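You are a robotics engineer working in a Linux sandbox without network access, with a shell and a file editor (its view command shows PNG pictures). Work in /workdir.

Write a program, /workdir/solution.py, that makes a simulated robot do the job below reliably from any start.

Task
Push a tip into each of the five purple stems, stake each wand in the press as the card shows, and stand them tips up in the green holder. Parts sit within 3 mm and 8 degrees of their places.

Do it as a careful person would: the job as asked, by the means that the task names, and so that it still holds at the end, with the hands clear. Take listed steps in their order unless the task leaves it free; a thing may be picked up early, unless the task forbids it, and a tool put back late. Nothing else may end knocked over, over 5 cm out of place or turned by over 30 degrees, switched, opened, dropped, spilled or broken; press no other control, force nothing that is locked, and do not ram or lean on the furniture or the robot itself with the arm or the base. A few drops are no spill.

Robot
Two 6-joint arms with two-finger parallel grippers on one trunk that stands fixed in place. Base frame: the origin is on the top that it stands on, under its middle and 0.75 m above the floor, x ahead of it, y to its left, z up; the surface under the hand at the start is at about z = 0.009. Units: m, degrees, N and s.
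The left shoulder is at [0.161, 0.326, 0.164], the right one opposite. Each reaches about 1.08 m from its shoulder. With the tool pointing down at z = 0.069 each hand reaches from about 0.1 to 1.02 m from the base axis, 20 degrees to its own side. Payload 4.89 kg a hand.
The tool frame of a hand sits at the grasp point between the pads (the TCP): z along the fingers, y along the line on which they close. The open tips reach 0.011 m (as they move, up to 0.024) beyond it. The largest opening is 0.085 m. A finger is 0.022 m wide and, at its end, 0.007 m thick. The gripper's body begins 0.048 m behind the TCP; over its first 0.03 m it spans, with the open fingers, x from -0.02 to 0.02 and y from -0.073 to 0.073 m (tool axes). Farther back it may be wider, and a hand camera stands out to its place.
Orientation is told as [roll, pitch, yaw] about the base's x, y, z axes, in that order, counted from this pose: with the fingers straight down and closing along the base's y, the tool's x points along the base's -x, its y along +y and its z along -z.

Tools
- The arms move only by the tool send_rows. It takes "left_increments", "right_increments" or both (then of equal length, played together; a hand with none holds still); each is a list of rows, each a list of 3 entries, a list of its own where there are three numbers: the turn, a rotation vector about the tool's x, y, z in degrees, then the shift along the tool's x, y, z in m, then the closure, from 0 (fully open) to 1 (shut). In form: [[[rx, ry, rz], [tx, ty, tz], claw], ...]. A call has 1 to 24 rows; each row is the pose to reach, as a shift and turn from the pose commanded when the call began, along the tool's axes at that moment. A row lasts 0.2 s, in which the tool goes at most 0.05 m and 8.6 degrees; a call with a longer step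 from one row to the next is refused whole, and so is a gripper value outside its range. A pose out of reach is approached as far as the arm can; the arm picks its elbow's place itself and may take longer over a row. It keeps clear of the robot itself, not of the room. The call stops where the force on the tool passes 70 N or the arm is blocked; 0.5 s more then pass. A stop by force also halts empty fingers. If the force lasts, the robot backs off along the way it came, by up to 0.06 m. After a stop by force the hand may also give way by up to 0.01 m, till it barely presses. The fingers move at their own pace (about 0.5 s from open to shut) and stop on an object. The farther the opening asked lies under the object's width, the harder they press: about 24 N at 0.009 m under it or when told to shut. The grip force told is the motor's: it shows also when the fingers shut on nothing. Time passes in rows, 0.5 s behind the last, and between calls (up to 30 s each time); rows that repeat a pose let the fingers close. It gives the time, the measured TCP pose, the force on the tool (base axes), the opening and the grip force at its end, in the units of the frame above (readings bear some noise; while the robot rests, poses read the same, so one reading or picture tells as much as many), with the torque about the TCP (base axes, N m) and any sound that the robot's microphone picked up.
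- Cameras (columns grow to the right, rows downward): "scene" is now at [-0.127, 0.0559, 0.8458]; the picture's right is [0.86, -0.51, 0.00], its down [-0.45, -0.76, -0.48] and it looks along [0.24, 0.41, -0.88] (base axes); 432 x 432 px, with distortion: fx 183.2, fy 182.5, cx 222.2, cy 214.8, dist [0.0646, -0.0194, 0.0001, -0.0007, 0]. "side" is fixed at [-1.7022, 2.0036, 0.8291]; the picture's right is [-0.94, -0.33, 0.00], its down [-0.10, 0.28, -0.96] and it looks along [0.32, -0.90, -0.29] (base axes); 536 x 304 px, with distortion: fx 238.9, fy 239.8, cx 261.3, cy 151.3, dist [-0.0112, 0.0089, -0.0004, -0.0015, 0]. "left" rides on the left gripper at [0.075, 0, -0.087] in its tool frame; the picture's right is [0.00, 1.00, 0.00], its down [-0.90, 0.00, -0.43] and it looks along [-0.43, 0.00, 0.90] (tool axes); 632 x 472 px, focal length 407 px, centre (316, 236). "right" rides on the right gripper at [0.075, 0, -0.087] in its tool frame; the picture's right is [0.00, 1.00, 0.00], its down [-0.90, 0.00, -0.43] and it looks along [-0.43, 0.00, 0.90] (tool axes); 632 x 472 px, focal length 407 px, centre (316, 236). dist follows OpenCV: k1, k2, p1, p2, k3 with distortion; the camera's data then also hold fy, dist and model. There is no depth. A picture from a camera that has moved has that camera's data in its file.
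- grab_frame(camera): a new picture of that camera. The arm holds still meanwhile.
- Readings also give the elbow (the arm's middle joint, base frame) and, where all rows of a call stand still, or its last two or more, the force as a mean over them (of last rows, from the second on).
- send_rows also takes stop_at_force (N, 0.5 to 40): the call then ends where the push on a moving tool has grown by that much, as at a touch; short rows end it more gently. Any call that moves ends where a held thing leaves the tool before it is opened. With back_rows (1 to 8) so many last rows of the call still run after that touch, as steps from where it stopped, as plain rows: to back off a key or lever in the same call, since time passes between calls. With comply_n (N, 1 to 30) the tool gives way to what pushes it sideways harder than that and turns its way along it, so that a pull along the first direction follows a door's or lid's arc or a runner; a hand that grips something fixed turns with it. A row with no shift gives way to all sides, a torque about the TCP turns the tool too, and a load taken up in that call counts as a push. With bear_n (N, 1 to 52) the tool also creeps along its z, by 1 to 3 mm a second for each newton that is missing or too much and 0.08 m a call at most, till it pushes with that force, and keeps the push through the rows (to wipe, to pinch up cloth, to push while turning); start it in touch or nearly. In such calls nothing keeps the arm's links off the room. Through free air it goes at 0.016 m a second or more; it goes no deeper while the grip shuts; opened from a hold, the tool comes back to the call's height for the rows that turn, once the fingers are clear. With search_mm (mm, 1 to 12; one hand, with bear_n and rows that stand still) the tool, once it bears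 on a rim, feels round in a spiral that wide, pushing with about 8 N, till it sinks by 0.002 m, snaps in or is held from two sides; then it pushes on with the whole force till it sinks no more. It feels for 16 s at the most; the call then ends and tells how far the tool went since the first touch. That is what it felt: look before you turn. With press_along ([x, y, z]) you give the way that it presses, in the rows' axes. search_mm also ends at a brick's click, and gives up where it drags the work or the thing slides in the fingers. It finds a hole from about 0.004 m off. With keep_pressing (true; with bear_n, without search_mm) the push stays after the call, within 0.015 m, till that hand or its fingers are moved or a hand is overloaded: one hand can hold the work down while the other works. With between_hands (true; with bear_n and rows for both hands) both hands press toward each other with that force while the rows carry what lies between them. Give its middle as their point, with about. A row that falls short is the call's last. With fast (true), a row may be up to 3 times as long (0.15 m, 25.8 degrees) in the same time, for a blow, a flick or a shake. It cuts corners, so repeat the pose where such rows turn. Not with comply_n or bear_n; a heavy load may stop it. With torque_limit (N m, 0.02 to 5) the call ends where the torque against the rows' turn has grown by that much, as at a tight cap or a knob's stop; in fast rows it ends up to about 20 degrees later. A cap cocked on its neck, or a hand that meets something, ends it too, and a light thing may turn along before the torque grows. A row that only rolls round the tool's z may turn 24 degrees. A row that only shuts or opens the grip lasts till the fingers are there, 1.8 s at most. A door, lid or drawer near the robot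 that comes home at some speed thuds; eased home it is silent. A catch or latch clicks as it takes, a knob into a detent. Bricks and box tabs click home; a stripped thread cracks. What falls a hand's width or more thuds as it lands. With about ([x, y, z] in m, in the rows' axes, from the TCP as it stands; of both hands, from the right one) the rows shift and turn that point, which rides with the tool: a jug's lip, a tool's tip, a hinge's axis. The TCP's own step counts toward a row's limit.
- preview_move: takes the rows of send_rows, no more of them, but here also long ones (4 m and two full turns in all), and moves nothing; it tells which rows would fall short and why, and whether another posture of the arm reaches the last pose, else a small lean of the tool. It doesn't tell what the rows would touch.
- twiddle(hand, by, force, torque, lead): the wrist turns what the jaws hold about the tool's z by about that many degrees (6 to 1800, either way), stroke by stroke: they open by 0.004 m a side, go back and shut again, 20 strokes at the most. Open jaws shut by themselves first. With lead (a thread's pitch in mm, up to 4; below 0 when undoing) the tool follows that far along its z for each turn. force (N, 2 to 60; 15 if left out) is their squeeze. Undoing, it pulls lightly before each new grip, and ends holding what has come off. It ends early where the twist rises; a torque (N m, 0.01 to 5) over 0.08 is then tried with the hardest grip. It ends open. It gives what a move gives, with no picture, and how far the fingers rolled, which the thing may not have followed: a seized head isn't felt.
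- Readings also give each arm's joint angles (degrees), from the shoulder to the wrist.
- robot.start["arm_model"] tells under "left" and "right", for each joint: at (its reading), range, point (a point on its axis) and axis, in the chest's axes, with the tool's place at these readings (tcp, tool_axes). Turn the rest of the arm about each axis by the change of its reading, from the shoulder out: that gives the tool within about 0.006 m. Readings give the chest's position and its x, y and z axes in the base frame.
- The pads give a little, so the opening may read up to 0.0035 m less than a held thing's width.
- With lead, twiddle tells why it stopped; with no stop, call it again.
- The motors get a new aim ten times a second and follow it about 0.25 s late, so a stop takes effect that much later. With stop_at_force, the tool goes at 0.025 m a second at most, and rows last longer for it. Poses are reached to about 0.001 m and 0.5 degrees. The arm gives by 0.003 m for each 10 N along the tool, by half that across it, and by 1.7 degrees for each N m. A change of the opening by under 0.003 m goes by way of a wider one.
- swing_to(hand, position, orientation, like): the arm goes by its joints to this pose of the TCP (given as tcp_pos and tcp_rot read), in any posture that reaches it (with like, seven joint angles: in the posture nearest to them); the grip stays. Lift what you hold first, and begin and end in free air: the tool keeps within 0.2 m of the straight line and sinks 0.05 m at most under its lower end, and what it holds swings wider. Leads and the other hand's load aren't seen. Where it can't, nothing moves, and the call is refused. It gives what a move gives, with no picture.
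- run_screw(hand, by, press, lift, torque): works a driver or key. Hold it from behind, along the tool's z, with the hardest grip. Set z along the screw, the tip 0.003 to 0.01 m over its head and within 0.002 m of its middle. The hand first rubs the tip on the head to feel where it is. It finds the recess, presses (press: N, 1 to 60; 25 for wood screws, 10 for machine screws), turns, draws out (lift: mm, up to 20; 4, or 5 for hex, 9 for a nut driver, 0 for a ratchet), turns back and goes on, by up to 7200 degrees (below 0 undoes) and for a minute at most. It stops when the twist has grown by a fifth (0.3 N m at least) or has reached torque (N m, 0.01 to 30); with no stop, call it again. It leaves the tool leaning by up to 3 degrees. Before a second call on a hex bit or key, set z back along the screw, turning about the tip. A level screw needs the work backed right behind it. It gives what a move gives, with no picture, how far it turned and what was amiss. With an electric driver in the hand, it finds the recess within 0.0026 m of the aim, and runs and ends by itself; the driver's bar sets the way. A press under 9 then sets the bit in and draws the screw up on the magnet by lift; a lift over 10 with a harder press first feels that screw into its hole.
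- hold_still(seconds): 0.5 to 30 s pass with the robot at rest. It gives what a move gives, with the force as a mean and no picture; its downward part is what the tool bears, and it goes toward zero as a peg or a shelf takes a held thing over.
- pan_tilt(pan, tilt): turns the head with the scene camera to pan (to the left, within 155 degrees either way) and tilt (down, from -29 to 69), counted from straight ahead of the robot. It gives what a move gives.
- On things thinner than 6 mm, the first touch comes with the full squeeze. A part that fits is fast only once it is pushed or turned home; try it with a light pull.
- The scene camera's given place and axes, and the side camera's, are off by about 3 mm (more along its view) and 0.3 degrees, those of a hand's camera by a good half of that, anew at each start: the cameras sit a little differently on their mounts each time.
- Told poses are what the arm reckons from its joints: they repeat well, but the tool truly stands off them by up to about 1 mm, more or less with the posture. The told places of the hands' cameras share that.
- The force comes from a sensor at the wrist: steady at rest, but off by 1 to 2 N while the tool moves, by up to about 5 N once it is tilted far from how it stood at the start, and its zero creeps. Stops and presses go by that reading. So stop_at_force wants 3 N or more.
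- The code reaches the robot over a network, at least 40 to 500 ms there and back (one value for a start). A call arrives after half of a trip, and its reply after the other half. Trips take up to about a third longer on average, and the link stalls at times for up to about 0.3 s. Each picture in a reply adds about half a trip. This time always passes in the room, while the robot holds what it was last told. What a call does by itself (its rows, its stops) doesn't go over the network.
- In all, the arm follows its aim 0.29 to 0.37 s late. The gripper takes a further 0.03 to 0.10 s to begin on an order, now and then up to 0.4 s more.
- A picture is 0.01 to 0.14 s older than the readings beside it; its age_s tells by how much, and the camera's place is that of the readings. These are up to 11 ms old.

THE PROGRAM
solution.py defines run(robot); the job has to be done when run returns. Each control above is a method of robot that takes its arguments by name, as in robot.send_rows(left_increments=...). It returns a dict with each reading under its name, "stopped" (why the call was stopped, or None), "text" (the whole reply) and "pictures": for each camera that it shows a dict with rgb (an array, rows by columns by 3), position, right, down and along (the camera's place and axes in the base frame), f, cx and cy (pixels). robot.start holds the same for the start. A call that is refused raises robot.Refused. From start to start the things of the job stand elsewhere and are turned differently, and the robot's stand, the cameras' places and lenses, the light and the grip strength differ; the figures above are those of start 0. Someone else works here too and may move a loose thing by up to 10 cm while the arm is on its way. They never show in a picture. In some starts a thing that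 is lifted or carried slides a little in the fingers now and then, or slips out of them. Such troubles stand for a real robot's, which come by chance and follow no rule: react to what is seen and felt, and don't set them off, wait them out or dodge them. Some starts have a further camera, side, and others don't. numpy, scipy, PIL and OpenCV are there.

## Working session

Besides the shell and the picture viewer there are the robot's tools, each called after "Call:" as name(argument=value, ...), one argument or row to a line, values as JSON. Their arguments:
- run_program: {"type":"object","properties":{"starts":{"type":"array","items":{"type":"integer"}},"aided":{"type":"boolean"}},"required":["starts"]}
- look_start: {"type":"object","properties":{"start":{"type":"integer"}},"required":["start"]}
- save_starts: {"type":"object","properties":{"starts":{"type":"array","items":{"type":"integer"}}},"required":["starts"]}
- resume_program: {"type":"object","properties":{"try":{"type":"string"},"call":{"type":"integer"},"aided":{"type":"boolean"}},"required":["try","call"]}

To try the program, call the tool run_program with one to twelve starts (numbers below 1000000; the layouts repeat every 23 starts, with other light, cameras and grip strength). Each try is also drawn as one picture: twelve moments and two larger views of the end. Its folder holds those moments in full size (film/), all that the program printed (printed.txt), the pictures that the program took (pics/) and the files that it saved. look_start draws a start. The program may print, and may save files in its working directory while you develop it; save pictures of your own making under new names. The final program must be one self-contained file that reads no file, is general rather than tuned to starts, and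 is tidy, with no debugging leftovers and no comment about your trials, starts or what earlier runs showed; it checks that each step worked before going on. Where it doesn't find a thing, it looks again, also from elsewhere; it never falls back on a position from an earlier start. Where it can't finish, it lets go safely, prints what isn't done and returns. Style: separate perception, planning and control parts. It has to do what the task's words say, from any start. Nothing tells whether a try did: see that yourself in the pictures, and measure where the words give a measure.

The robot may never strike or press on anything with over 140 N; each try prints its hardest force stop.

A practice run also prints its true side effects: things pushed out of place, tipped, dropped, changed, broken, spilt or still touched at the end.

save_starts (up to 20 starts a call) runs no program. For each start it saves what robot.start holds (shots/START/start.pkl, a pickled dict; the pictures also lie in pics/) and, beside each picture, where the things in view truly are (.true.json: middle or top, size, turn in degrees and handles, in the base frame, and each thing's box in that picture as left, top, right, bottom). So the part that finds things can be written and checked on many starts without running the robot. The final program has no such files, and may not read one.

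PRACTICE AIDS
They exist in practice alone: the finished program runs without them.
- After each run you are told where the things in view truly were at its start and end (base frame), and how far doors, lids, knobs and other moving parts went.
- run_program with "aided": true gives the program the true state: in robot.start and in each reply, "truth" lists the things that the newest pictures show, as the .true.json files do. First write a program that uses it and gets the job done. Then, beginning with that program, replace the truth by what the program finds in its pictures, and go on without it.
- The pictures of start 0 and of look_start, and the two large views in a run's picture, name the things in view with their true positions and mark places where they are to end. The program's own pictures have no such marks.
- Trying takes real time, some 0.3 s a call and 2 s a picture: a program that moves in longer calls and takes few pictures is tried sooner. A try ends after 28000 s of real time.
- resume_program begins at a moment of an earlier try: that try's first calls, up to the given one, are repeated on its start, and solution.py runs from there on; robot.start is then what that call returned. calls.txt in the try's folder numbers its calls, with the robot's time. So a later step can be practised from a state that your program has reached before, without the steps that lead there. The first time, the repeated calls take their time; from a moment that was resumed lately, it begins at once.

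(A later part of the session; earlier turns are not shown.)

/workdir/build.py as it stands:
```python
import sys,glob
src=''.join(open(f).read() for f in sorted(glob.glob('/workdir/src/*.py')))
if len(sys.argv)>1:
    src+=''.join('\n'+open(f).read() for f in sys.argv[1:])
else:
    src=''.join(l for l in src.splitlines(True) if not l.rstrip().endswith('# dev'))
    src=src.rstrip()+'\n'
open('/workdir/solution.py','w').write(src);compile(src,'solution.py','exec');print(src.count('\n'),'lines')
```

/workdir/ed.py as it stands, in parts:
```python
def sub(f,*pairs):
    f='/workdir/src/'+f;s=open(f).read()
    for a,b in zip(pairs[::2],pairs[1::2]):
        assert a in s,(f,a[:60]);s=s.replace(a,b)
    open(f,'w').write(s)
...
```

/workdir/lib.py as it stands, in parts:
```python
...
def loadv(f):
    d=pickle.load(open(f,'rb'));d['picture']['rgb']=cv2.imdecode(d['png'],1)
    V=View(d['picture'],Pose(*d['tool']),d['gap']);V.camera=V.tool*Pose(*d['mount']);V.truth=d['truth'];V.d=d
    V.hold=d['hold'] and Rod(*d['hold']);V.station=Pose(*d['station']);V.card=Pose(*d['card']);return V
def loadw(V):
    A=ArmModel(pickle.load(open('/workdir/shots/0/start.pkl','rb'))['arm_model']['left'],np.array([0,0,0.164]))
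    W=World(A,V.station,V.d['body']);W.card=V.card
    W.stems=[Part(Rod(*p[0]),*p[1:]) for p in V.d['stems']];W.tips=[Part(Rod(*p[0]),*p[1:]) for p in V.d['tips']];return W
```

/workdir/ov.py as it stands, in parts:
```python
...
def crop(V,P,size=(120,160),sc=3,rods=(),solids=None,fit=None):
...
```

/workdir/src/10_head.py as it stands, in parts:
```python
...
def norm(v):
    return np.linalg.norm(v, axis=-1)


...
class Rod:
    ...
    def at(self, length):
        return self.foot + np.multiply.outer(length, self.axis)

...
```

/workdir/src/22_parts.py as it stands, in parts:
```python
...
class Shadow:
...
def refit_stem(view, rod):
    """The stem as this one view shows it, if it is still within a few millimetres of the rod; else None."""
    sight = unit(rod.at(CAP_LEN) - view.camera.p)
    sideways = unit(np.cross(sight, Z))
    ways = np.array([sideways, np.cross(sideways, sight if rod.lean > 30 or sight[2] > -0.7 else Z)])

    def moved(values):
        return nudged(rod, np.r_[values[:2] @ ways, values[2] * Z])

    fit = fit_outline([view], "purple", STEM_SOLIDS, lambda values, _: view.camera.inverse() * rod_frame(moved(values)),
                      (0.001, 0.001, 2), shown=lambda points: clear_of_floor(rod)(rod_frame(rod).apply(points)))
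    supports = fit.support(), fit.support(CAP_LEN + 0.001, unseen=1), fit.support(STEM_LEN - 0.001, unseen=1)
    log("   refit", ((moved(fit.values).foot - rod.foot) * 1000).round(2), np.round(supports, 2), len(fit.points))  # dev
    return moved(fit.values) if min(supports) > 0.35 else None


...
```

```bash
cd /workdir && cat src/42_skills.py src/50_job.py; cat lib.py ed.py lg.sh ov.py t_plan.py
```

```text
class Handler:
    """Takes parts up and puts them in their places. Each step checks its outcome and raises a setback if it failed."""

    def __init__(self, mover):
        self.mover, self.hand, self.world = mover, mover.hand, mover.world

    def see(self, part, rod):
        """Looks whether the stem is at this rod and notes where exactly. Gives the view."""
        view = self.mover.look()
        found = refit_stem(view, rod)
        part.rod, part.lost = found or rod, found is None
        if part.lost:
            raise Setback("a stem isn't where it should be")
        return view

    def pick(self, part, transfer):
        mover, hand, grip, planned = self.mover, self.hand, transfer.grip, part.rod
        log("pick", planned.foot.round(3), planned.axis.round(2), grip, "->", transfer.target.foot.round(3), round(transfer.cost, 2))  # dev
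        if abs(hand.gap - grip.opening) > 0.001:
            hand.grip(grip.opening)
        mover.go(raised(transfer.pick, HOVER))
        if part.length != TIP_LEN:
            self.see(part, planned)
        pose = carried(transfer.pick, planned, part.rod)
        mover.move(raised(pose, 0.03))
        if mover.move(pose, step=0.005, rest=1, stop_at_force=6):
            mover.rise(HOVER)
            part.lost = True
            raise Setback("the fingers met something on their way down")
        hand.grip(0)
        log("   gap", hand.gap, ((hand.pose.p - pose.p) * 1000).round(2))  # dev
        if not -0.002 < hand.gap - grip.width < 0.003:
            hand.grip(grip.opening)
            mover.rise(HOVER)
            part.lost = True
            raise Setback("the fingers didn't get the part")
        hold = part.rod.moved(hand.pose.inverse())
        mover.part, mover.hold = part, Rod(hold.foot * (1, 0, 1), unit(hold.axis * (1, 0, 1)))
        mover.check(hand.send([raised(hand.aim, rise) for rise in (0.002, 0.005, 0.009, 0.014, 0.022, 0.03)]))

    def bring(self, transfer, height):
        """Carries the held stem to so far above its target and sees how it sits in the fingers. Gives the view."""
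        mover = self.mover
        mover.go(raised(transfer.place, height))
        view = mover.look()
        hold = fit_held_stem(view, mover.hold)
        if hold is None:
            raise Setback("the stem isn't to be seen between the fingers")
        mover.hold = hold
        return view

    def placing_pose(self, transfer, target):
        """The pose near the planned one that puts the part on the target, as it now sits in the fingers."""
        pose = carried(transfer.place, self.mover.hold.moved(transfer.place), target, transfer.place.R[:, 1])
        if min(self.mover.planner(transfer.grip.opening).rooms(pose)) < -0.0015:
            raise Setback("the part sits too badly in the fingers")
        return pose

    def release(self, opening):
        self.hand.grip(opening)
        self.mover.forget()
        self.mover.check(self.hand.send(
            [raised(self.hand.aim, rise) for rise in (0.004, 0.012, 0.024, 0.036, HOVER, HOVER, HOVER)]))

    def stand(self, part, transfer, colour):
        """Stands the stem or wand in a hole of the rack."""
        mover = self.mover
        hole = min(self.world.holes(colour), key=lambda rod: norm(rod.foot - transfer.target.foot))
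        self.pick(part, transfer)
        shift = fixture_shift(self.bring(transfer, 0.022), self.world.station, colour)
        target = Rod(transfer.target.foot + shift, Z)
        pose = self.placing_pose(transfer, target)
        above = (RACK_TOP + 0.002 - target.foot[2]) * Z
        for offset in probes(0.0012):
            mover.line_up(pose.shifted(above + offset), 0.0007)
            touched = mover.move(self.hand.aim.shifted((target.foot - mover.foot()) * Z), step=0.001, stop_at_force=4)
            log("   down", touched, ((mover.foot() - target.foot) * 1000).round(2), self.hand.force)  # dev
            if not touched or mover.foot()[2] < RACK_TOP - 0.003:
                break
        else:
            raise Setback("the cap doesn't go into the hole")
        self.release(transfer.grip.opening)
        self.see(part, hole)
        if not self.world.stands_in(part, colour):
            part.lost = True
            raise Setback("the cap doesn't sit in the hole")

    def lay_aside(self, part, transfer):
        self.pick(part, transfer)
        self.bring(transfer, 0.025)
        self.mover.move(self.placing_pose(transfer, transfer.target), step=0.003, stop_at_force=4)
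        self.release(transfer.grip.opening)
        self.see(part, Rod(transfer.target.foot - 0.001 * Z, transfer.target.axis))

    def push_tip(self, tip, stem, transfer):
        """Pushes the tip fully home in the stem."""
        mover, hand = self.mover, self.hand
        self.pick(tip, transfer)
        mover.go(raised(transfer.place, 0.022))
        self.see(stem, stem.rod)
        home = Rod(stem.rod.at(STEM_LEN - SHANK_LEN), Z)
        pose = self.placing_pose(transfer, home)
        hand.heard = ""
        for offset in probes(0.0009):
            mover.line_up(pose.shifted((SHANK_LEN + 0.002) * Z + offset), 0.0005)
            mover.look()  # dev
            touched = mover.move(hand.aim.shifted((home.at(0.0025) - mover.foot()) * Z), step=0.0007, stop_at_force=4.5)
            log("   push", touched, ((mover.foot() - home.foot) * 1000).round(2), hand.force, hand.heard)  # dev
            if not touched or mover.foot()[2] < home.foot[2] + 0.004:
                break
        else:
            raise Setback("the tip doesn't go into the stem")
        touched = mover.move(hand.aim.shifted(-0.008 * Z), step=0.0007, stop_at_force=10)
        log("   home", touched, ((mover.foot() - home.foot) * 1000).round(2), hand.force, hand.heard)  # dev
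        if "snap" not in hand.heard:
            raise Setback("the tip didn't snap home")
        self.release(transfer.grip.opening)
        self.world.tips.remove(tip)
        stem.length = WAND_LEN

    def lay_in_press(self, wand, transfer):
        """Lays the wand in the left groove and slides it forward till its tip meets the stop."""
        mover, hand, world = self.mover, self.hand, self.world
        self.pick(wand, transfer)
        shift = fixture_shift(self.bring(transfer, HOVER), world.station, "press")
        target = Rod(transfer.target.foot + shift, transfer.target.axis)
        mover.line_up(self.placing_pose(transfer, target).shifted(0.009 * Z), 0.0007)
        touched = mover.move(hand.aim.shifted((target.foot - mover.foot()) * Z), step=0.001, stop_at_force=3.5)
        log("   lay", touched, ((mover.foot() - target.foot) * 1000).round(2), hand.force)  # dev
        if touched and mover.foot()[2] > target.foot[2] + 0.0015:
            raise Setback("the wand doesn't go into the groove")
        touched = mover.move(hand.aim.shifted(0.006 * target.axis), step=0.0005, stop_at_force=3)
        log("   stop", touched, ((mover.foot() - target.at(0.003)) * 1000).round(2), hand.force)  # dev
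        self.release(transfer.grip.opening)

    def at_stop(self, wand):
        """Looks whether the wand lies in the groove with its tip at the stop."""
        groove = self.world.groove()
        view = self.see(wand, groove)
        foot = wand.rod.foot - fixture_shift(view, self.world.station, "press")
        log("   at stop", ((foot - groove.foot) * 1000).round(2), round(angle_between(wand.rod.axis, groove.axis), 1))  # dev
        return abs((foot - groove.foot) @ groove.axis) < 0.0012 and angle_between(wand.rod.axis, groove.axis) < 5

    def strike(self, wand):
        """Presses the free half of the trigger, once."""
        mover, hand = self.mover, self.hand
        axes = hand.aim.R
        spot = self.world.station.apply((np.mean(TRIGGER_X), TRIGGER_Y[0] + 0.009, TRIGGER_TOP))
        pose = finger_end_pose(spot - PAD_HALF * axes[:, 0], axes, 0)
        hand.grip(0)
        mover.go(raised(pose, 0.006))
        hand.heard = ""
        touched = mover.move(raised(pose, -0.006), step=0.0007, stop_at_force=6)
        log("   strike", touched, ((hand.pose.p - pose.p) * 1000).round(2), hand.force, hand.heard)  # dev
        mover.look()  # dev
        wand.staked = "click" in hand.heard
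        mover.check(hand.send([raised(pose, rise) for rise in (-0.002, -0.001, 0, 0.002, 0.01, 0.025, HOVER)]))
        if not wand.staked:
            raise Setback("the trigger didn't click")

    def put_down(self):
        """Sets whatever is held down gently, on a clear spot if one can be reached."""
        mover, hand = self.mover, self.hand
        mover.rise(0.03)
        lowest = min(mover.hold.moved(hand.aim).at(np.array([0, mover.part.length])), key=lambda point: point[2])
        for spot in self.world.clear_spots(mover.part)[:200:5]:
            if mover.reach(hand.aim.shifted(spot.at(0.015) + 0.02 * Z - lowest)):
                break
        mover.move(hand.aim.shifted(-0.06 * Z), step=0.002, stop_at_force=4)
        self.release(hand.gap + 0.012)


# ======================================================================
# The job
# ======================================================================

class Job:
    PATIENCE = 2

    def __init__(self, robot):
        self.robot = robot
        self.hand, self.spare = Hand(robot, "left"), Hand(robot, "right")
        self.world = self.mover = self.surveyor = self.handler = None

    def park_spare_hand(self):
        """Takes the right hand out of the way. Gives capsules round that arm and the trunk."""
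        start, spare = self.robot.start, self.spare
        base = np.array(start["arm_model"]["right"]["point"][0]) + start["chest position"]
        up = Pose(np.r_[spare.aim.p[:2], 0.40], spare.aim.R)
        spare.follow([[spare.aim, up], [up, Pose(np.r_[base[:2] + (0.32, -0.10), 0.40], up.R)]])
        head, tcp = np.array(start["pictures"]["scene"]["position"]), spare.pose.p
        return [(np.zeros(3), 0.2 * Z, 0.06), (-0.06 * X, head * (1, 0, 1), 0.07), (base * (1, 1, 0), base, 0.07),
                (base, base + 0.16 * unit(np.cross(Z, tcp - base)), 0.09), (tcp, tcp + 0.25 * Z, 0.1),
                (spare.reading("elbow"), tcp + 0.25 * Z, 0.1)]

    def find_station(self):
        station = sight_station([View(self.robot.grab_frame(camera="scene")["pictures"]["scene"])])
        for pan in (45, 0, 80, -40):
            if station is None:
                self.robot.pan_tilt(pan=pan, tilt=58)
                station = sight_station([View(self.robot.grab_frame(camera=name)["pictures"][name])
                                         for name in ("scene", "left")])
        if station is None:
            raise Setback("the press and its racks aren't to be seen")
        return station

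    def prepare(self):
        start = self.robot.start
        body = self.park_spare_hand()
        self.world = World(ArmModel(start["arm_model"]["left"], np.array(start["chest position"])), self.find_station(), body)
        self.mover = Mover(self.hand, self.world)
        self.surveyor, self.handler = Surveyor(self.mover), Handler(self.mover)
        self.surveyor.survey()
        self.surveyor.search_stems()

    def attempt(self, part, step, *details):
        """Does one step for the part. After a setback it frees the hand and looks where things are now."""
        try:
            step(part, *details)
        except Setback as setback:
            print(f"Setback: {setback}.")
            part.setbacks += 1
            self.recover()

    def recover(self):
        with contextlib.suppress(Setback):
            if self.mover.part:
                self.handler.put_down()
        with contextlib.suppress(Setback):
            self.surveyor.search_stems()

    def waiting(self, condition):
        return [part for part in self.world.stems if not part.lost and part.setbacks < self.PATIENCE and condition(part)]

    def carry_out(self, part, transfer, colour):
        if transfer is None:
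            raise Setback("no grip reaches a stem")
        if transfer.target.lean > 45:
            self.handler.lay_aside(part, transfer)
        else:
            self.handler.stand(part, transfer, colour)

    def stand(self, part, colour, holes):
        start = self.hand.aim
        self.carry_out(part, self.world.plan_standing(start, part, holes) or self.world.plan_freeing(start, part, holes), colour)

    def fit_tip(self, stem):
        tips = [tip for tip in self.world.tips if not tip.lost]
        for tip in sorted(tips, key=lambda tip: norm(tip.rod.foot - stem.rod.foot)):
            transfer = self.world.plan_tipping(self.hand.aim, tip, stem)
            if transfer:
                return self.handler.push_tip(tip, stem, transfer)
        raise Setback("no tip is within reach")

    def advance_wand(self, wand):
        """Takes a wand one step on: into the press and through its stroke, or into the green holder."""
        world, handler = self.world, self.handler
        if wand.staked:
            return self.stand(wand, "green", world.free_holes("green", wand))
        transfer = world.plan_laying(self.hand.aim, wand)
        if transfer is None:
            return self.stand(wand, "yellow", world.free_holes("yellow")[::-1])
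        handler.lay_in_press(wand, transfer)
        if not handler.at_stop(wand):
            raise Setback("the wand doesn't lie at the stop")
        handler.strike(wand)

    def work(self):
        world = self.world
        for _ in range(80):
            loose = self.waiting(lambda part: part.length == STEM_LEN and not world.stands_in(part, "yellow"))
            bare = self.waiting(lambda part: part.length == STEM_LEN)
            wands = self.waiting(lambda part: not (part.staked and world.stands_in(part, "green")))
            if loose:
                part, transfer = world.plan_racking(self.hand.aim, loose)
                self.attempt(part, self.carry_out, transfer, "yellow")
            elif bare:
                self.attempt(min(bare, key=lambda part: norm(part.rod.foot - world.arm.base)), self.fit_tip)
            elif wands:
                self.attempt(max(wands, key=lambda part: (part.staked, world.in_press(part),
                                                          norm(part.rod.foot - world.arm.base))), self.advance_wand)
            else:
                break

    def inspect(self):
        self.mover.open_wide()
        self.surveyor.update_stems([view for bearing in (60, 120)
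                                    for view in self.mover.look_at((0.06, RACK_Y["green"], 0.04), bearing, 35, 0.26)])

    def report(self):
        stems = self.world.stems if self.world else []
        done = sum(part.staked and self.world.stands_in(part, "green") for part in stems)
        if done == WANDS:
            print("All five wands are staked and stand in the green holder.")
        else:
            tipped, staked = sum(part.length == WAND_LEN for part in stems), sum(part.staked for part in stems)
            print(f"Not done: of five stems, {WANDS - tipped} lack a tip, {WANDS - staked} aren't staked "
                  f"and {WANDS - done} don't stand in the green holder.")


def run(robot):
    job = Job(robot)
    try:
        job.prepare()
        job.work()
        job.inspect()
    except (Setback, robot.Refused) as trouble:
        print(f"Stopping: {trouble}.")
    job.report()
import glob,re,pickle,time
exec(''.join(open(f).read() for f in sorted(glob.glob('/workdir/src/*.py'))))
def log(*a): pass
np.set_printoptions(precision=4,suppress=True,linewidth=170)
def loadviews(f):
    out={}
    for v in pickle.load(open(f,'rb')):
        V=View(v['picture'],Pose(*v['tool']),v['gap']);V.told=V.camera;V.camera=V.tool*CAMERA_MOUNT;V.truth=v.get('truth');out[v['name']]=V
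    return out
def calib(V):
    vs=[V[k] for k in 'abcde'];S=sight_station(vs[:2])
    m,rack,sup=calibrate(vs,S*Pose(RACK_Y['yellow']*Y,np.eye(3)),2)
    V['g'].camera=V['g'].tool*m
    g,_=fit_fixture([V['g']],'green',RACK_SOLIDS,rack*Pose(-0.57*Y,np.eye(3)),(0.006,0.002,0.0005,0.5),reaches=(16,8,4,2))
    y=unit((rack.p-g.p)*(1,1,0));rack=Pose(rack.p*(1,1,0),np.c_[np.cross(y,Z),y,Z])
    m,rack,sup=calibrate(vs,rack,0.02)
    for v in V.values(): v.camera=v.tool*m
    return m,rack
def loadv(f):
    d=pickle.load(open(f,'rb'));d['picture']['rgb']=cv2.imdecode(d['png'],1)
    V=View(d['picture'],Pose(*d['tool']),d['gap']);V.camera=V.tool*Pose(*d['mount']);V.truth=d['truth'];V.d=d
    V.hold=d['hold'] and Rod(*d['hold']);V.station=Pose(*d['station']);V.card=Pose(*d['card']);return V
def loadw(V):
    A=ArmModel(pickle.load(open('/workdir/shots/0/start.pkl','rb'))['arm_model']['left'],np.array([0,0,0.164]))
    W=World(A,V.station,V.d['body']);W.card=V.card
    W.stems=[Part(Rod(*p[0]),*p[1:]) for p in V.d['stems']];W.tips=[Part(Rod(*p[0]),*p[1:]) for p in V.d['tips']];return W
def sub(f,*pairs):
    f='/workdir/src/'+f;s=open(f).read()
    for a,b in zip(pairs[::2],pairs[1::2]):
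        assert a in s,(f,a[:60]);s=s.replace(a,b)
    open(f,'w').write(s)
def cut(f,a,b,new):
    f='/workdir/src/'+f;s=open(f).read();i=s.index(a);j=s.index(b,i+1) if b else len(s)
    open(f,'w').write(s[:i]+new+s[j:])
sed -e 's/np.float64//g' -e 's/Grip(slant=\([-0-9]*\).*cost=[^ ]*)/s\1/' -e 's/  */ /g' $1/log.txt | grep -v 'view [0-9]* $' | cut -c1-130
from lib import *
def crop(V,P,size=(120,160),sc=3,rods=(),solids=None,fit=None):
    c=V.project(np.array(P));im=cv2.getRectSubPix(V.rgb[:,:,::-1].copy(),size,tuple(c))
    im=cv2.resize(im,None,fx=sc,fy=sc,interpolation=cv2.INTER_CUBIC)
    to=lambda p:tuple(np.round((p-c+(np.array(size)-1)/2+0.5)*sc-0.5).astype(int).tolist())
    for r in rods:
        for p in outline(V,solids or STEM_SOLIDS,V.camera.inverse()*rod_frame(r))[1]: cv2.circle(im,to(p),1,(0,255,0),-1)
    if fit:
        for p,t in zip(fit[0][0][2],fit[2]):
            if t>0: cv2.circle(im,to(p),1,(0,0,255),-1)
    return im[::-1,::-1]
from lib import *
import sys
A=ArmModel(pickle.load(open('shots/0/start.pkl','rb'))['arm_model']['left'],np.array([0,0,0.164]))
BODY=[((0,0,0),(0,0,0.2),0.06),((-0.06,0,0),(-0.1,0,0.85),0.07)]
def desc(W,t): return 'NONE' if t is None else 's%d/c%.1f/h%d'%(t.grip.slant,t.cost,round((W.station.local(t.target.foot)[0]+0.024)/0.042))
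def sim(W,rest=True):
    cur=Pose(np.array([0.35,0.6,0.3]),TOOL_DOWN);W.tips=[Part(h,TIP_LEN) for h in W.holes('black')]
    def do(p,t):
        nonlocal cur
        print(desc(W,t),end=' ')
        if t is None: return
        P=Planner(A,W.obstacles(),t.grip.opening)
        if not P.way(cur,raised(t.pick,HOVER)): print('NOWAY1',end=' ')
        P=Planner(A,W.obstacles(p),t.grip.width,part_capsules(p.rod.moved(t.pick.inverse()),p.length))
        if not P.way(t.pick.shifted(0.03*Z),t.place.shifted(0.03*Z)): print('NOWAY2',end=' ')
        cur=raised(t.place,HOVER);p.rod=t.target
    def seat(p,c): p.rod=min(W.holes(c),key=lambda h:norm(h.foot-p.rod.foot))
    t0=time.time();print('  stems',end=' ')
    for _ in range(9):
        loose=[p for p in W.stems if not W.stands_in(p,'yellow')]
        if not loose: break
        p,t=W.plan_racking(cur,loose)
        if t and t.target.lean>45: print('FREE',end=':');do(p,t);continue
        do(p,t)
        if t: seat(p,'yellow')
        else: print(W.station.local(p.rod.foot),p.rod.axis,end='');p.rod=W.free_holes('yellow',p)[0]
    print('%.0fs'%(time.time()-t0))
    if not rest: return
    t0=time.time();print('  tips',end=' ');W.stems.sort(key=lambda p:p.rod.foot[0])
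    for p,tip in list(zip(W.stems,W.tips))[::-1]:
        do(tip,W.plan_tipping(cur,tip,p));W.tips.remove(tip);p.length=WAND_LEN
    print('%.0fs'%(time.time()-t0));t0=time.time();print('  wands',end=' ')
    for p in W.stems[::-1]:
        t=W.plan_laying(cur,p)
        if t is None:
            print('MOVE',end=':');do(p,W.plan_standing(cur,p,W.free_holes('yellow')[::-1]));seat(p,'yellow');t=W.plan_laying(cur,p)
        do(p,t);p.rod=W.groove();do(p,W.plan_standing(cur,p,W.free_holes('green',p)));seat(p,'green');print('|',end=' ')
    print('%.0fs'%(time.time()-t0))
if __name__=='__main__':
  for s in (0,2,4):
    V=loadviews('runs/012_start%d/survey.pkl'%s)
    m,rack=calib(V);vs=[V[k] for k in 'abcde']
    W=World(A,rack*Pose(-0.285*Y,np.eye(3)),BODY);W.card=find_card(vs,W.station)
    W.stems=[Part(r,STEM_LEN) for r in find_stems(vs,W.card)];print(s,len(W.stems));sim(W)
```

View /workdir/start0/pics/000_scene.png

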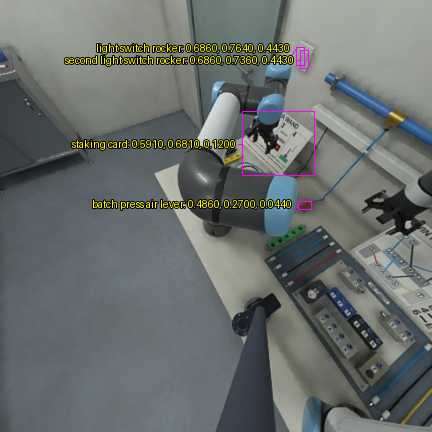

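View /workdir/start0/pics/000_left.png

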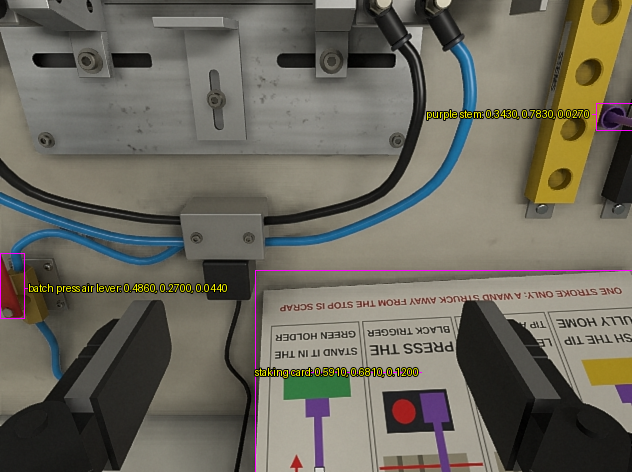

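```bash
cd /workdir && python3 - <<'E'
from ed import *
sub('22_parts.py','return moved(fit.values) if min(supports) > 0.35 else None','return moved(fit.values) if supports[0] > 0.68 and min(supports) > 0.35 else None')
sub('50_job.py','PATIENCE = 2','PATIENCE = 3')
E
python3 build.py dev.py; ./lg.sh runs/013_start0 | grep -E 'refit|pick' | head -50
```

```text
1750 linesbash: ./lg.sh: Permission denied
```

```bash
cd /workdir && chmod +x lg.sh; ./lg.sh runs/013_start0 | grep -E 'refit|pick' | head -40
```

```text
 38.6 pick [0.158 0.819 0.009] [-1. -0.04 -0.01] s45 -> [0.226 0.755 0.012] 0.73
 50.4 refit [-1.9 -0.25 -0. ] 0.82 1.0
 71.7 refit [-1.29 -0.14 0. ] 0.38 1.0
 85.6 pick [0.234 0.756 0.023] [-0.96 -0.08 0.26] s-35 -> [0.226 0.755 0.012] 0.68
 92.9 refit [ 0.18 -0.38 -0. ] 0.99 1.0
 116.4 refit [-0.04 0.4 -0. ] 0.6 1.0
 116.4 pick [ 0.343 0.783 -0.001] [-0.01 0.01 1. ] s0 -> [0.268 0.755 0.012] 0.06
 119.7 refit [-0.23 0.16 0. ] 0.51 1.0
 143.2 refit [1.55 0.38 0. ] 0.54 1.0
 143.2 pick [ 0.206 0.727 -0. ] [0.01 0.01 1. ] s0 -> [0.31 0.755 0.012] 0.08
 147.3 refit [0.1 0.38 0. ] 0.68 0.67
 167.0 refit [ 1.09 -1.06 0. ] 0.63 1.0
 167.0 pick [0.373 0.891 0.001] [ 0. -0.01 1. ] s0 -> [0.352 0.755 0.012] 0.08
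 170.3 refit [ 0.44 -0.34 -0. ] 0.92 1.0
 193.7 refit [ 0.23 -0.39 -0. ] 0.73 1.0
 193.7 pick [0.33 0.879 0. ] [-0. 0. 1.] s0 -> [0.394 0.755 0.012] 0.05
 196.9 refit [ 0.28 -0.29 -0. ] 0.78 1.0
 221.5 refit [-0.07 0.33 0. ] 0.92 1.0
 221.5 pick [0.226 0.825 0.014] [ 0. -0. 1.] s0 -> [0.226 0.756 0.059] 0.06
 234.3 refit [ 0.28 -0.25 -0. ] 0.68 0.79
 244.8 pick [0.268 0.825 0.014] [-0. -0. 1.] s0 -> [0.269 0.756 0.059] 0.06
 256.2 refit [ 0.76 -2.24 -0. ] 0.18 0.67
 279.4 pick [0.27 0.756 0.017] [-0.48 -0.2 0.85] s-45 -> [0.082 0.637 0.01 ] 2.59
 285.9 refit [ 0.45 -0.05 -0. ] 0.8 1.0
 304.0 pick [0.271 0.757 0.017] [-0.5 -0.21 0.84] s-45 -> [0.082 0.637 0.01 ] 2.78
 310.6 refit [-0.33 -0.52 0. ] 0.79 1.0
 327.7 pick [0.27 0.756 0.016] [-0.48 -0.2 0.85] s-45 -> [0.082 0.637 0.01 ] 2.99
 334.2 refit [-0.07 -0.39 0. ] 0.82 1.0
 351.6 pick [0.271 0.757 0.016] [-0.5 -0.22 0.84] s-45 -> [0.082 0.637 0.01 ] 2.95
 358.4 refit [-0.21 -0.69 0. ] 0.94 1.0
 375.7 pick [0.27 0.756 0.017] [-0.48 -0.2 0.86] s-45 -> [0.082 0.637 0.01 ] 2.8
 382.6 refit [ 0.42 -0.11 -0. ] 0.74 1.0
 400.1 pick [0.313 0.753 0.018] [-0.51 0.51 0.69] s25 -> [0.31 0.755 0.012] 0.28
 408.5 refit [ 0.75 -0.98 0. ] 0.97 1.0
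 426.7 pick [0.313 0.753 0.018] [-0.51 0.51 0.69] s35 -> [0.31 0.755 0.012] 0.6
 438.7 refit [-0.11 0.01 0. ] 0.96 1.0
 460.2 pick [0.313 0.753 0.018] [-0.51 0.51 0.69] s25 -> [0.31 0.755 0.012] 0.59
 468.9 refit [ 0.6 -0.76 0. ] 0.99 1.0
 487.1 pick [0.313 0.753 0.018] [-0.51 0.51 0.69] s35 -> [0.31 0.755 0.012] 0.6
 499.0 refit [-0.37 0.04 0. ] 0.98 1.0
```

Call:
run_program(
  starts=[0],
  aided=true,
)

```text
start 0: the program ran to its end; ended at 825 s after 407 calls; force stops 0; side effects: none; picture: runs/017_start0/film.png
truly, at the start (base frame, m): purple stem middle [0.343, 0.783, 0.027], turned -85.0 degrees; staking card middle [0.591, 0.681, 0.12], turned -86.0 degrees; batch press air lever middle [0.486, 0.27, 0.044], turned to 0.0 degrees (shut 90.0, open 0.0); second light switch rocker middle [0.686, 0.736, 0.443], turned to 7.0 degrees (shut -7.0, open 7.0); light switch rocker middle [0.686, 0.764, 0.443], turned to 7.0 degrees (shut -7.0, open 7.0)
truly, at the end (base frame, m): purple stem middle [0.226, 0.485, 0.046], turned -89.0 degrees; purple stem middle [0.23, 0.447, 0.031], turned 152.0 degrees; batch press air lever middle [0.486, 0.27, 0.044], turned to 0.0 degrees (shut 90.0, open 0.0); batch press trigger middle [0.213, 0.473, 0.035], slid to -0.0 (shut 0.0, open 0.003)
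truly, parts that move: batch press air lever turns from 90 (shut) to 0 (open) degrees: 0 at the start, 0 to 0 on the way, 0 at the end; second light switch rocker turns from -7 (shut) to 7 (open) degrees: 7 at the start, 7 to 7 on the way, 7 at the end; light switch rocker turns from -7 (shut) to 7 (open) degrees: 7 at the start, 7 to 7 on the way, 7 at the end; right staking pin slides from 0 (shut) to 6 (open) mm: -0 at the start, -0 to 5.1 on the way, -0 at the end; batch press trigger slides from 0 (shut) to 3 (open) mm: -0 at the start, -0 to 3 on the way, -0 at the end; left staking pin slides from 0 (shut) to 6 (open) mm: -0 at the start, -0 to 5.2 on the way, -0 at the end
Setback: a stem isn't where it should be.
Setback: no grip reaches a stem.
Setback: no grip reaches a stem.
Setback: a stem isn't where it should be.
Setback: a stem isn't where it should be.
Setback: a stem isn't where it should be.
Setback: the wand doesn't go into the groove.
Setback: a stem isn't where it should be.
Setback: a stem isn't where it should be.
Setback: a stem isn't where it should be.
Setback: a stem isn't where it should be.
Setback: a stem isn't where it should be.
Setback: the arm was blocked.
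Setback: a stem isn't where it should be.
Setback: a stem isn't where it should be.
Not done: of five stems, 0 lack a tip, 5 aren't staked and 5 don't stand in the green holder.
```

```bash
cd /workdir && ./lg.sh runs/017_start0 | grep -v -E 'stem\?| line ' | head -190
```

```text
 39.1 calibrated [ 0.2499 0.7555 -0.0001] 0.95 [ 0.87 -0.91 1.92]
 39.1 calibrated [ 0.2499 0.7552 -0.0001] 0.95 [ 0.59 -1.24 2.01]
 39.1 tip [0.2259 0.8252 0.0139] [0. 0. 1.] 0.5
 39.1 tip [0.2679 0.8252 0.0139] [-0. 0. 1.] 0.56
 39.1 tip [0.3099 0.8252 0.0139] [0. 0. 1.] 0.59
 39.1 tip [0.3519 0.8252 0.0139] [-0. 0. 1.] 0.62
 39.1 tip [0.3939 0.8252 0.0139] [-0.001 0. 1. ] 0.65
 39.1 pick [0.158 0.819 0.009] [-1. -0.04 0. ] s-45 -> [0.226 0.755 0.012] 0.57
 48.9 refit [ 0.27 -0.44 0.05] [1. 1. 1.] 124
 53.1 gap 0.0053 [-0.32 -0.29 0.01]
 61.4 view 28 TRUE held off [-0.9 -0.4 -0.2] tilt 0/0
 61.4 held [-0.1 -0.3 -0.04] 0.2 0.87 125
 61.4 shift yellow [-0.09 0.27 -0. ] 0.94
 65.1 down True [ 0.21 -0.12 7.21] [-1. 1.9 2.1]
 69.6 down False [0.52 0.6 0.25] [-1.4 2.1 1.8]
 72.7 refit [-0.05 0.66 0.34] [1. 1. 1.] 96
 72.7 pick [0.343 0.783 0. ] [-0. 0. 1.] s0 -> [0.268 0.755 0.012] 0.07
 76.2 refit [0.22 0.15 0. ] [0.87 0.95 1. ] 52
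 80.4 gap 0.0056 [-0.19 -0.02 -0.34]
 84.8 view 43 TRUE held off [-0.1 -0.2 -0.3] tilt 0/0
 84.8 held [ 0.07 -0.15 0.03] 0.1 0.98 44
 84.8 shift yellow [ 0.39 0.06 -0. ] 0.95
 89.4 down False [ 0.21 -0.13 -0.23] [-0.2 0.2 0.3]
 92.5 refit [ 0.53 -0.2 0. ] [1. 1. 1.] 46
 92.5 pick [0.33 0.879 0. ] [0. 0. 1.] s0 -> [0.31 0.755 0.012] 0.07
 95.5 refit [ 0.36 -0.07 0. ] [0.96 1. 1. ] 51
 99.8 gap 0.0056 [-0.46 -0.42 -0.02]
 105.2 view 56 TRUE held off [-0.6 0.1 -0.6] tilt 0/0
 105.2 held [ 0.11 -0.01 0.04] 0.0 0.96 46
 105.2 shift yellow [-0. 0.1 -0. ] 0.9
 109.8 down False [-0.28 0.05 0.04] [-0.1 0.1 0.3]
 112.9 refit [-0.47 0.12 0. ] [1. 1. 1.] 45
 112.9 pick [0.206 0.727 0. ] [ 0. -0. 1.] s0 -> [0.352 0.755 0.012] 0.09
 116.5 refit [-0.15 0.3 0. ] [0.94 1. 1. ] 53
 121.0 gap 0.0056 [ 0.05 -0.77 -0.14]
 127.2 view 69 TRUE held off [-0.2 -0.4 -0.7] tilt 0/0
 127.2 held [ 0.07 -0.15 0.03] 0.0 0.96 46
 127.2 shift yellow [ 0.29 -0.07 -0. ] 0.94
 133.5 down False [ 0.1 -0.17 0.06] [0.2 0. 0.4]
 136.6 refit [ 0.53 -0.15 0. ] [1. 1. 1.] 45
 136.6 pick [0.373 0.891 0.001] [ 0. -0. 1.] s0 -> [0.394 0.755 0.012] 0.06
 139.8 refit [0.56 0.18 0. ] [0.98 1. 1. ] 52
 144.0 gap 0.0053 [-0.65 -0.54 -0.3 ]
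 149.4 view 83 TRUE held off [-0.2 -0.3 -0.8] tilt 0/0
 149.4 held [ 0.02 -0.07 0.01] 0.0 0.98 46
 149.4 shift yellow [-0.01 -2.27 0. ] 0.69
 157.7 down False [ 0.35 -0.29 -0.45] [ 0. -0.1 0.6]
 160.8 refit [-0.03 -0.28 0. ] [1. 1. 1.] 45
 160.8 pick [0.226 0.825 0.014] [0. 0. 1.] s0 -> [0.226 0.756 0.059] 0.06
 169.3 gap 0.0056 [-0.4 -0.66 -0.34]
 173.8 view 98 TRUE held off [0.2 0. 0.2] tilt 0/0
 173.8 refit [-0.04 0.03 0. ] [1. 1. 1.] 46
 177.6 view 101 TRUE held off [0.1 0.2 0.2] tilt 0/0
 180.0 push False [ 0.35 -0.22 3.56] [ 0.4 -0.1 2.2] 
 183.2 home True [-0.15 0.38 -0.74] [ 0.2 -0.2 2.7] heard: snap
 186.7 pick [0.268 0.825 0.014] [-0. 0. 1.] s0 -> [0.268 0.755 0.059] 0.06
 193.9 gap 0.0056 [-0.17 -0.1 -1.24]
 198.2 view 112 TRUE held off [ 0.7 0. -0.4] tilt 0/0
 198.2 refit [-0.12 0.02 0. ] [1. 1. 1.] 45
 202.1 view 115 TRUE held off [ 0.4 -0.2 0.3] tilt 0/0
 204.4 push False [0.25 0.45 3.3 ] [ 0. -0.3 2.2] 
 207.7 home True [ 0.25 0.85 -0.7 ] [ 0.6 -0.2 2.7] heard: snap
 210.7 pick [0.31 0.825 0.014] [0. 0. 1.] s0 -> [0.309 0.755 0.059] 0.05
 217.8 gap 0.0056 [-0.36 -0.22 -0.14]
 222.1 view 126 TRUE held off [-0.2 -0.3 0.2] tilt 0/0
 222.1 refit [ 0.14 -0.28 0. ] [1. 1. 1.] 44
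 225.9 view 129 TRUE held off [ 0.3 -0.3 0.1] tilt 0/0
 228.3 push False [0.14 0.64 3.3 ] [ 0. -0.1 2.3] 
 231.3 home False [ 0.39 0.99 -1.3 ] [ 0.1 -0.3 10.3] heard: snap
 235.2 pick [0.352 0.825 0.014] [-0. 0. 1.] s0 -> [0.352 0.755 0.059] 0.05
 242.3 gap 0.0056 [-0.09 -0.06 -0.14]
 246.6 view 140 TRUE held off [-0. 0.4 -0.5] tilt 0/0
 246.6 refit [-0.25 -0.09 0. ] [1. 1. 1.] 44
 250.5 view 143 TRUE held off [-0.4 0.1 1. ] tilt 0/0
 253.1 push False [0.43 0.1 3.3 ] [ 0.3 -0.3 2.2] 
 256.3 home True [ 0.63 0.6 -1. ] [ 0.1 -0.4 2.5] heard: snap
 259.4 pick [0.394 0.825 0.014] [-0. 0. 1.] s0 -> [0.394 0.755 0.059] 0.05
 266.4 gap 0.0049 [-0.2 -0.35 -0.24]
 270.7 view 154 TRUE held off [-0.6 0.5 0.3] tilt 0/0
 270.7 refit [ 0.23 -0.32 0. ] [1. 1. 1.] 46
 276.4 view 158 TRUE held off [ 0.1 -0. 0.4] tilt 0/0
 278.8 push False [-0.13 -0.03 3.4 ] [ 0.1 -0.2 2. ] 
 281.9 home False [-0.01 0.56 -1.1 ] [ 0.1 -0.6 10.1] heard: snap
 285.9 pick [0.394 0.755 0.011] [0. 0. 1.] s65 -> [0.197 0.486 0.047] 1.27
 293.7 refit [ 0.28 -0.21 0. ] [0.82 0.59 0.1 ] 51
 293.7 PRINT Setback: a stem isn't where it should be.
 311.7 PRINT Setback: no grip reaches a stem.
 311.7 PRINT Setback: no grip reaches a stem.
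 311.7 pick [0.352 0.755 0.011] [ 0. -0. 1.] s65 -> [0.197 0.486 0.047] 1.36
 331.7 refit [ 0.6 -1.05 0. ] [0.78 0.5 0. ] 50
 331.7 PRINT Setback: a stem isn't where it should be.
 349.6 pick [0.352 0.753 0.011] [0.02 0.14 0.99] s60 -> [0.197 0.486 0.047] 1.62
 360.2 refit [ 0.18 -1.19 0. ] [0.91 0.73 0.7 ] 43
 364.5 gap 0.0178 [-0.21 -0.42 -0.41]
 373.1 view 195 TRUE held off [-0.1 -0.1 -0.2] tilt 98/90
 373.1 held [-0.01 0.27 -0.01] 0.0 0.42 80
 373.1 shift press [ 0.9 0.31 -0. ] 0.9
 377.8 lay False [ 0.28 -0.38 1.43] [-1.5 0.9 4.4]
 379.5 stop True [-1.12 -0.88 0.63] [-1.7 1.2 2. ]
 382.6 refit [ 0.05 -2.46 -0.07] [0.78 0.6 0. ] 117
 382.6 PRINT Setback: a stem isn't where it should be.
 398.1 pick [0.199 0.483 0.046] [1. 0.04 0. ] s65 -> [0.197 0.486 0.047] 0.33
 402.9 refit [ 0.11 0.17 -0.12] [0.75 0.63 0. ] 118
 402.9 PRINT Setback: a stem isn't where it should be.
 418.8 pick [0.309 0.754 0.011] [0.05 0.12 0.99] s60 -> [0.197 0.486 0.047] 1.71
 426.3 refit [-0.21 -0.9 0. ] [0.89 0.67 0.64] 45
 430.5 gap 0.0178 [ 0.08 -0.41 -0.39]
 439.7 view 228 TRUE held off [-0.1 -0. -0.7] tilt 98/90
 439.7 held [-0.01 0.22 -0.01] 0.1 0.49 80
 439.7 shift press [ 0.84 0.09 -0. ] 0.81
 446.9 lay True [ 0.54 0.61 10.78] [-0.8 1.4 5.2]
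 446.9 PRINT Setback: the wand doesn't go into the groove.
 453.4 STOP None [-0.9 0.6 1.7] [0.00130524 0.00287478 0.0090654 ] []
 453.4 pick [0.308 0.753 0.011] [0.05 0.12 0.99] s60 -> [0.197 0.486 0.047] 1.69
 462.0 refit [0.8 0.76 0. ] [0. 0. 0.] 45
 462.0 PRINT Setback: a stem isn't where it should be.
 487.3 pick [0.268 0.755 0.011] [0. 0. 1.] s60 -> [0.197 0.486 0.047] 1.54
 496.3 refit [ 0.19 -0.27 0. ] [0.8 0.47 0.18] 46
 496.3 PRINT Setback: a stem isn't where it should be.
 508.1 pick [0.267 0.754 0.012] [0.08 0.12 0.99] s60 -> [0.197 0.486 0.047] 1.88
 517.7 refit [-0.06 -0.88 0. ] [0.76 0.33 0.45] 45
 517.7 PRINT Setback: a stem isn't where it should be.
 529.9 pick [0.267 0.754 0.011] [0.08 0.11 0.99] s0 -> [0.352 0.755 0.012] 0.08
 535.6 refit [ 0.22 -0.17 0. ] [0.57 0.1 0.22] 47
 535.6 PRINT Setback: a stem isn't where it should be.
 544.9 pick [0.218 0.753 0.013] [0.4 0.13 0.91] s60 -> [0.197 0.486 0.047] 1.19
 550.4 refit [1.29 0.05 0. ] [0.56 0.09 0. ] 50
 550.4 PRINT Setback: a stem isn't where it should be.
 560.3 pick [0.225 0.754 0.011] [0.04 0.14 0.99] s60 -> [0.197 0.486 0.047] 1.65
 570.5 refit [-0.16 -1.08 0. ] [0.93 0.8 0.73] 45
 574.7 gap 0.0175 [-0. 0.31 -0.08]
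 584.1 view 298 TRUE held off [-0.8 -0.4 -1.3] tilt 98/90
 584.1 held [ 0.01 0.06 -0.01] 0.0 0.45 84
 584.1 shift press [ 0.7 0.15 -0. ] 0.81
 592.0 STOP None [-5.8 9.8 26.9] [0.00019959 0.00403237 0.00698726] []
 592.0 PRINT Setback: the arm was blocked.
 593.2 STOP None [-0.2 0.7 1.6] [-0.00119806 -0.00374022 -0.00769784] []
 593.2 pick [0.225 0.753 0.011] [0.04 0.14 0.99] s60 -> [0.197 0.486 0.047] 1.65
 602.3 refit [0.32 0.46 0. ] [0.13 0. 0. ] 45
 602.3 PRINT Setback: a stem isn't where it should be.
 712.7 pick [0.101 0.65 0.006] [1. 0.04 0.06] s-65 -> [0.352 0.755 0.012] 2.31
 724.2 refit [2.13 1.4 0.17] [0.96 1. 1. ] 131
 728.5 gap 0.0053 [-0.01 0.91 -0.17]
 737.2 view 362 TRUE held off [-0.6 0.2 0.4] tilt 4/0
 737.2 held [-0.06 -0.38 -0.02] 0.1 0.87 127
 737.2 shift yellow [-1.24 0.28 -0. ] 0.41
 740.8 down True [ 0.42 -0.03 7.29] [ 3.4 -2.1 0.6]
 743.9 down True [0.92 1.17 7.49] [ 3.4 -2. 0.9]
 747.7 down True [0.12 1.47 7.59] [ 3.3 -2.2 0.7]
 751.0 down True [-0.38 0.67 7.29] [ 3.2 -2.4 0.8]
 754.6 down True [-0.94 -0.36 7.29] [ 3.5 -2.2 1.3]
 758.0 down True [ 0.16 -1.26 7.09] [ 3.4 -2.5 0.6]
 761.5 down True [ 1.72 -0.53 7.59] [ 3.4 -1.9 0.7]
 765.0 down True [2.02 1.97 7.69] [ 3.5 -2.2 0.7]
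 768.4 down True [-0.58 2.27 7.39] [ 3.2 -2. 1.4]
 771.9 down True [-1.84 -0.16 7.39] [ 3.1 -2.4 0.6]
 777.0 down True [-1.44 -1.66 7.29] [ 3.8 -2.2 0.3]
 781.5 down False [ 1.26 -2.26 0.69] [ 3.5 -1.9 0. ]
 784.6 refit [ 0.01 -0.02 0.07] [0.98 0.96 0.67] 127
 784.6 pick [0.352 0.755 0.011] [0. 0. 1.] s65 -> [0.197 0.486 0.047] 2.15
 794.2 refit [ 0.67 -0.66 0. ] [0.78 0.5 0. ] 51
 794.2 PRINT Setback: a stem isn't where it should be.
 824.7 PRINT Not done: of five stems, 0 lack a tip, 5 aren't staked and 5 don't stand in the green holder.
```

View /workdir/runs/017_start0/film.png

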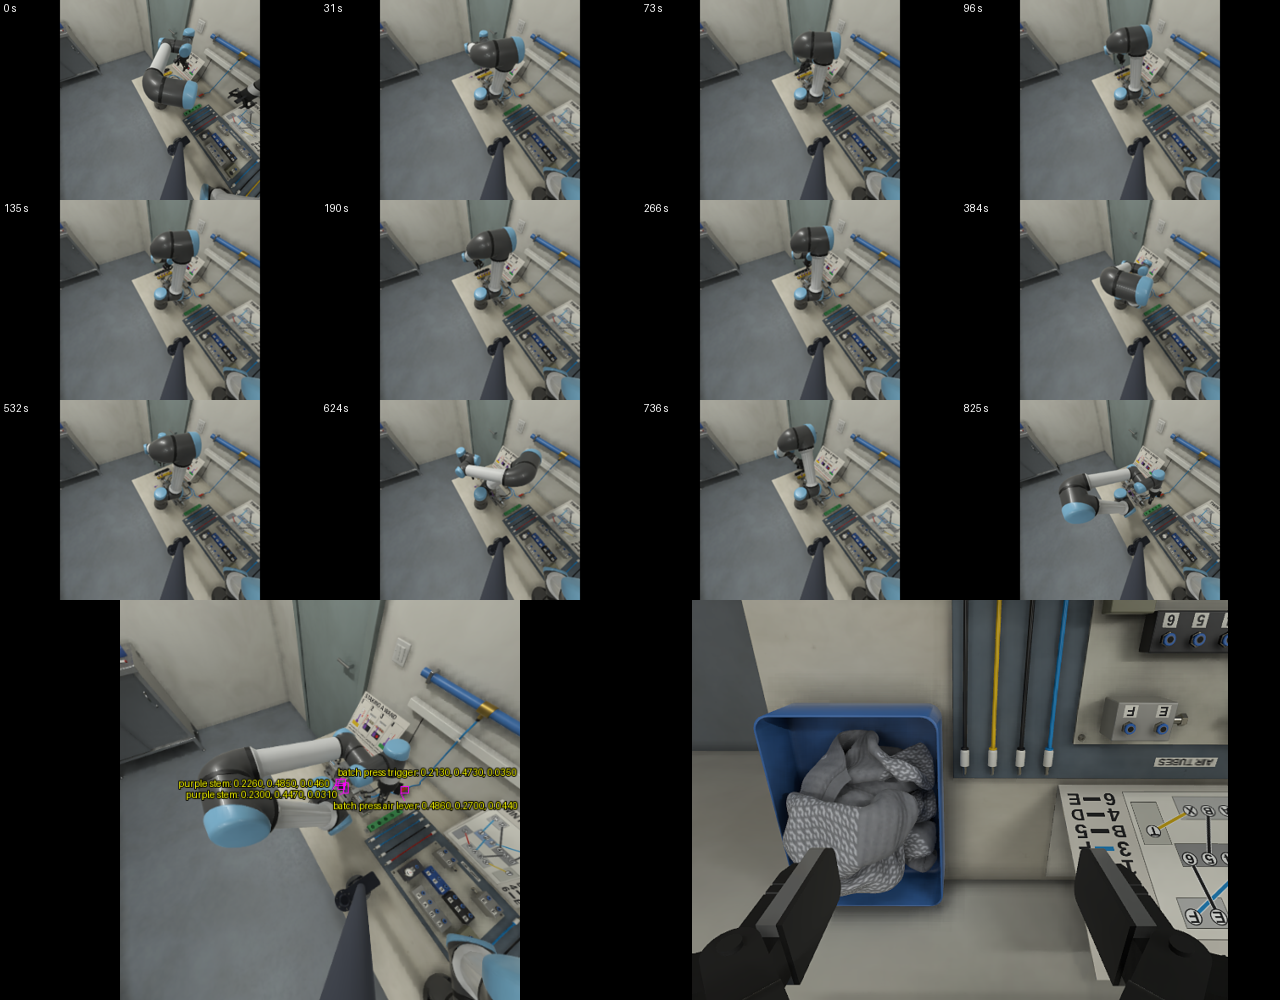

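```bash
cd /workdir && grep -B1 refit runs/017_start0/log.txt | grep view | sed -n 16,26p | cut -c1-60; cat > /tmp/a.py <<'E'
from ov import *
import sys
ims=[]
fs=sorted(glob.glob('runs/017_start0/v*.pkl'))
for f in fs:
    n=int(f[-7:-4])
    if n in map(int,sys.argv[1:]):
        V=loadv(f);W=loadw(V)
        p=min(W.stems,key=lambda p:norm(p.rod.foot-V.tool.p))
        ims.append(crop(V,p.rod.at(0.035),(200,260),2,[p.rod]))
        print(n,[(t['name'][:6],np.round(t['centre'],4).tolist(),t.get('tilt')) for t in V.truth if norm(t['centre']-p.rod.at(0.04))<0.035])
cv2.imwrite('v/a.png',np.hstack(ims))
E
ls runs/017_start0 | tr '\n' ' '
```

```text
 293.7   view 166 
 331.7   view 177 
 360.2   view 188 
 382.6   view 201 
 402.9   view 211 
 426.3   view 221 
 462.0   view 238 
 496.3   view 253 
 517.7   view 263 
 535.6   view 272 
 550.4   view 281 
calls.txt film film.png log.txt pics printed.txt solution.py v006.pkl v009.pkl v011.pkl v013.pkl v016.pkl v018.pkl v021.pkl v028.pkl v035.pkl v037.pkl v043.pkl v048.pkl v050.pkl v056.pkl v061.pkl v063.pkl v069.pkl v075.pkl v077.pkl v083.pkl v090.pkl v098.pkl v101.pkl v112.pkl v115.pkl v126.pkl v129.pkl v140.pkl v143.pkl v154.pkl v158.pkl v166.pkl v170.pkl v173.pkl v177.pkl v181.pkl v184.pkl v188.pkl v195.pkl v201.pkl v205.pkl v208.pkl v211.pkl v215.pkl v218.pkl v221.pkl v228.pkl v238.pkl v247.pkl v249.pkl v253.pkl v257.pkl v259.pkl v263.pkl v267.pkl v269.pkl v272.pkl v276.pkl v278.pkl v281.pkl v285.pkl v287.pkl v291.pkl v298.pkl v307.pkl v316.pkl v318.pkl v320.pkl v322.pkl v324.pkl v326.pkl v328.pkl v330.pkl v332.pkl v334.pkl v337.pkl v340.pkl v342.pkl v344.pkl v346.pkl v348.pkl v351.pkl v355.pkl v362.pkl v390.pkl v394.pkl v398.pkl v401.pkl v405.pkl v407.pkl 
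```

```bash
cd /workdir && cp /tmp/a.py a.py && python3 a.py 166 177 201
```

```text
166 [('purple', [0.394, 0.755, 0.038], 0), ('doe fo', [0.394, 0.755, 0.073], 0)]
177 [('purple', [0.353, 0.755, 0.038], 0), ('doe fo', [0.353, 0.755, 0.073], 0)]
201 [('purple', [0.226, 0.484, 0.046], 90), ('doe fo', [0.261, 0.485, 0.046], 89), ('batch ', [0.213, 0.473, 0.035], None)]
```

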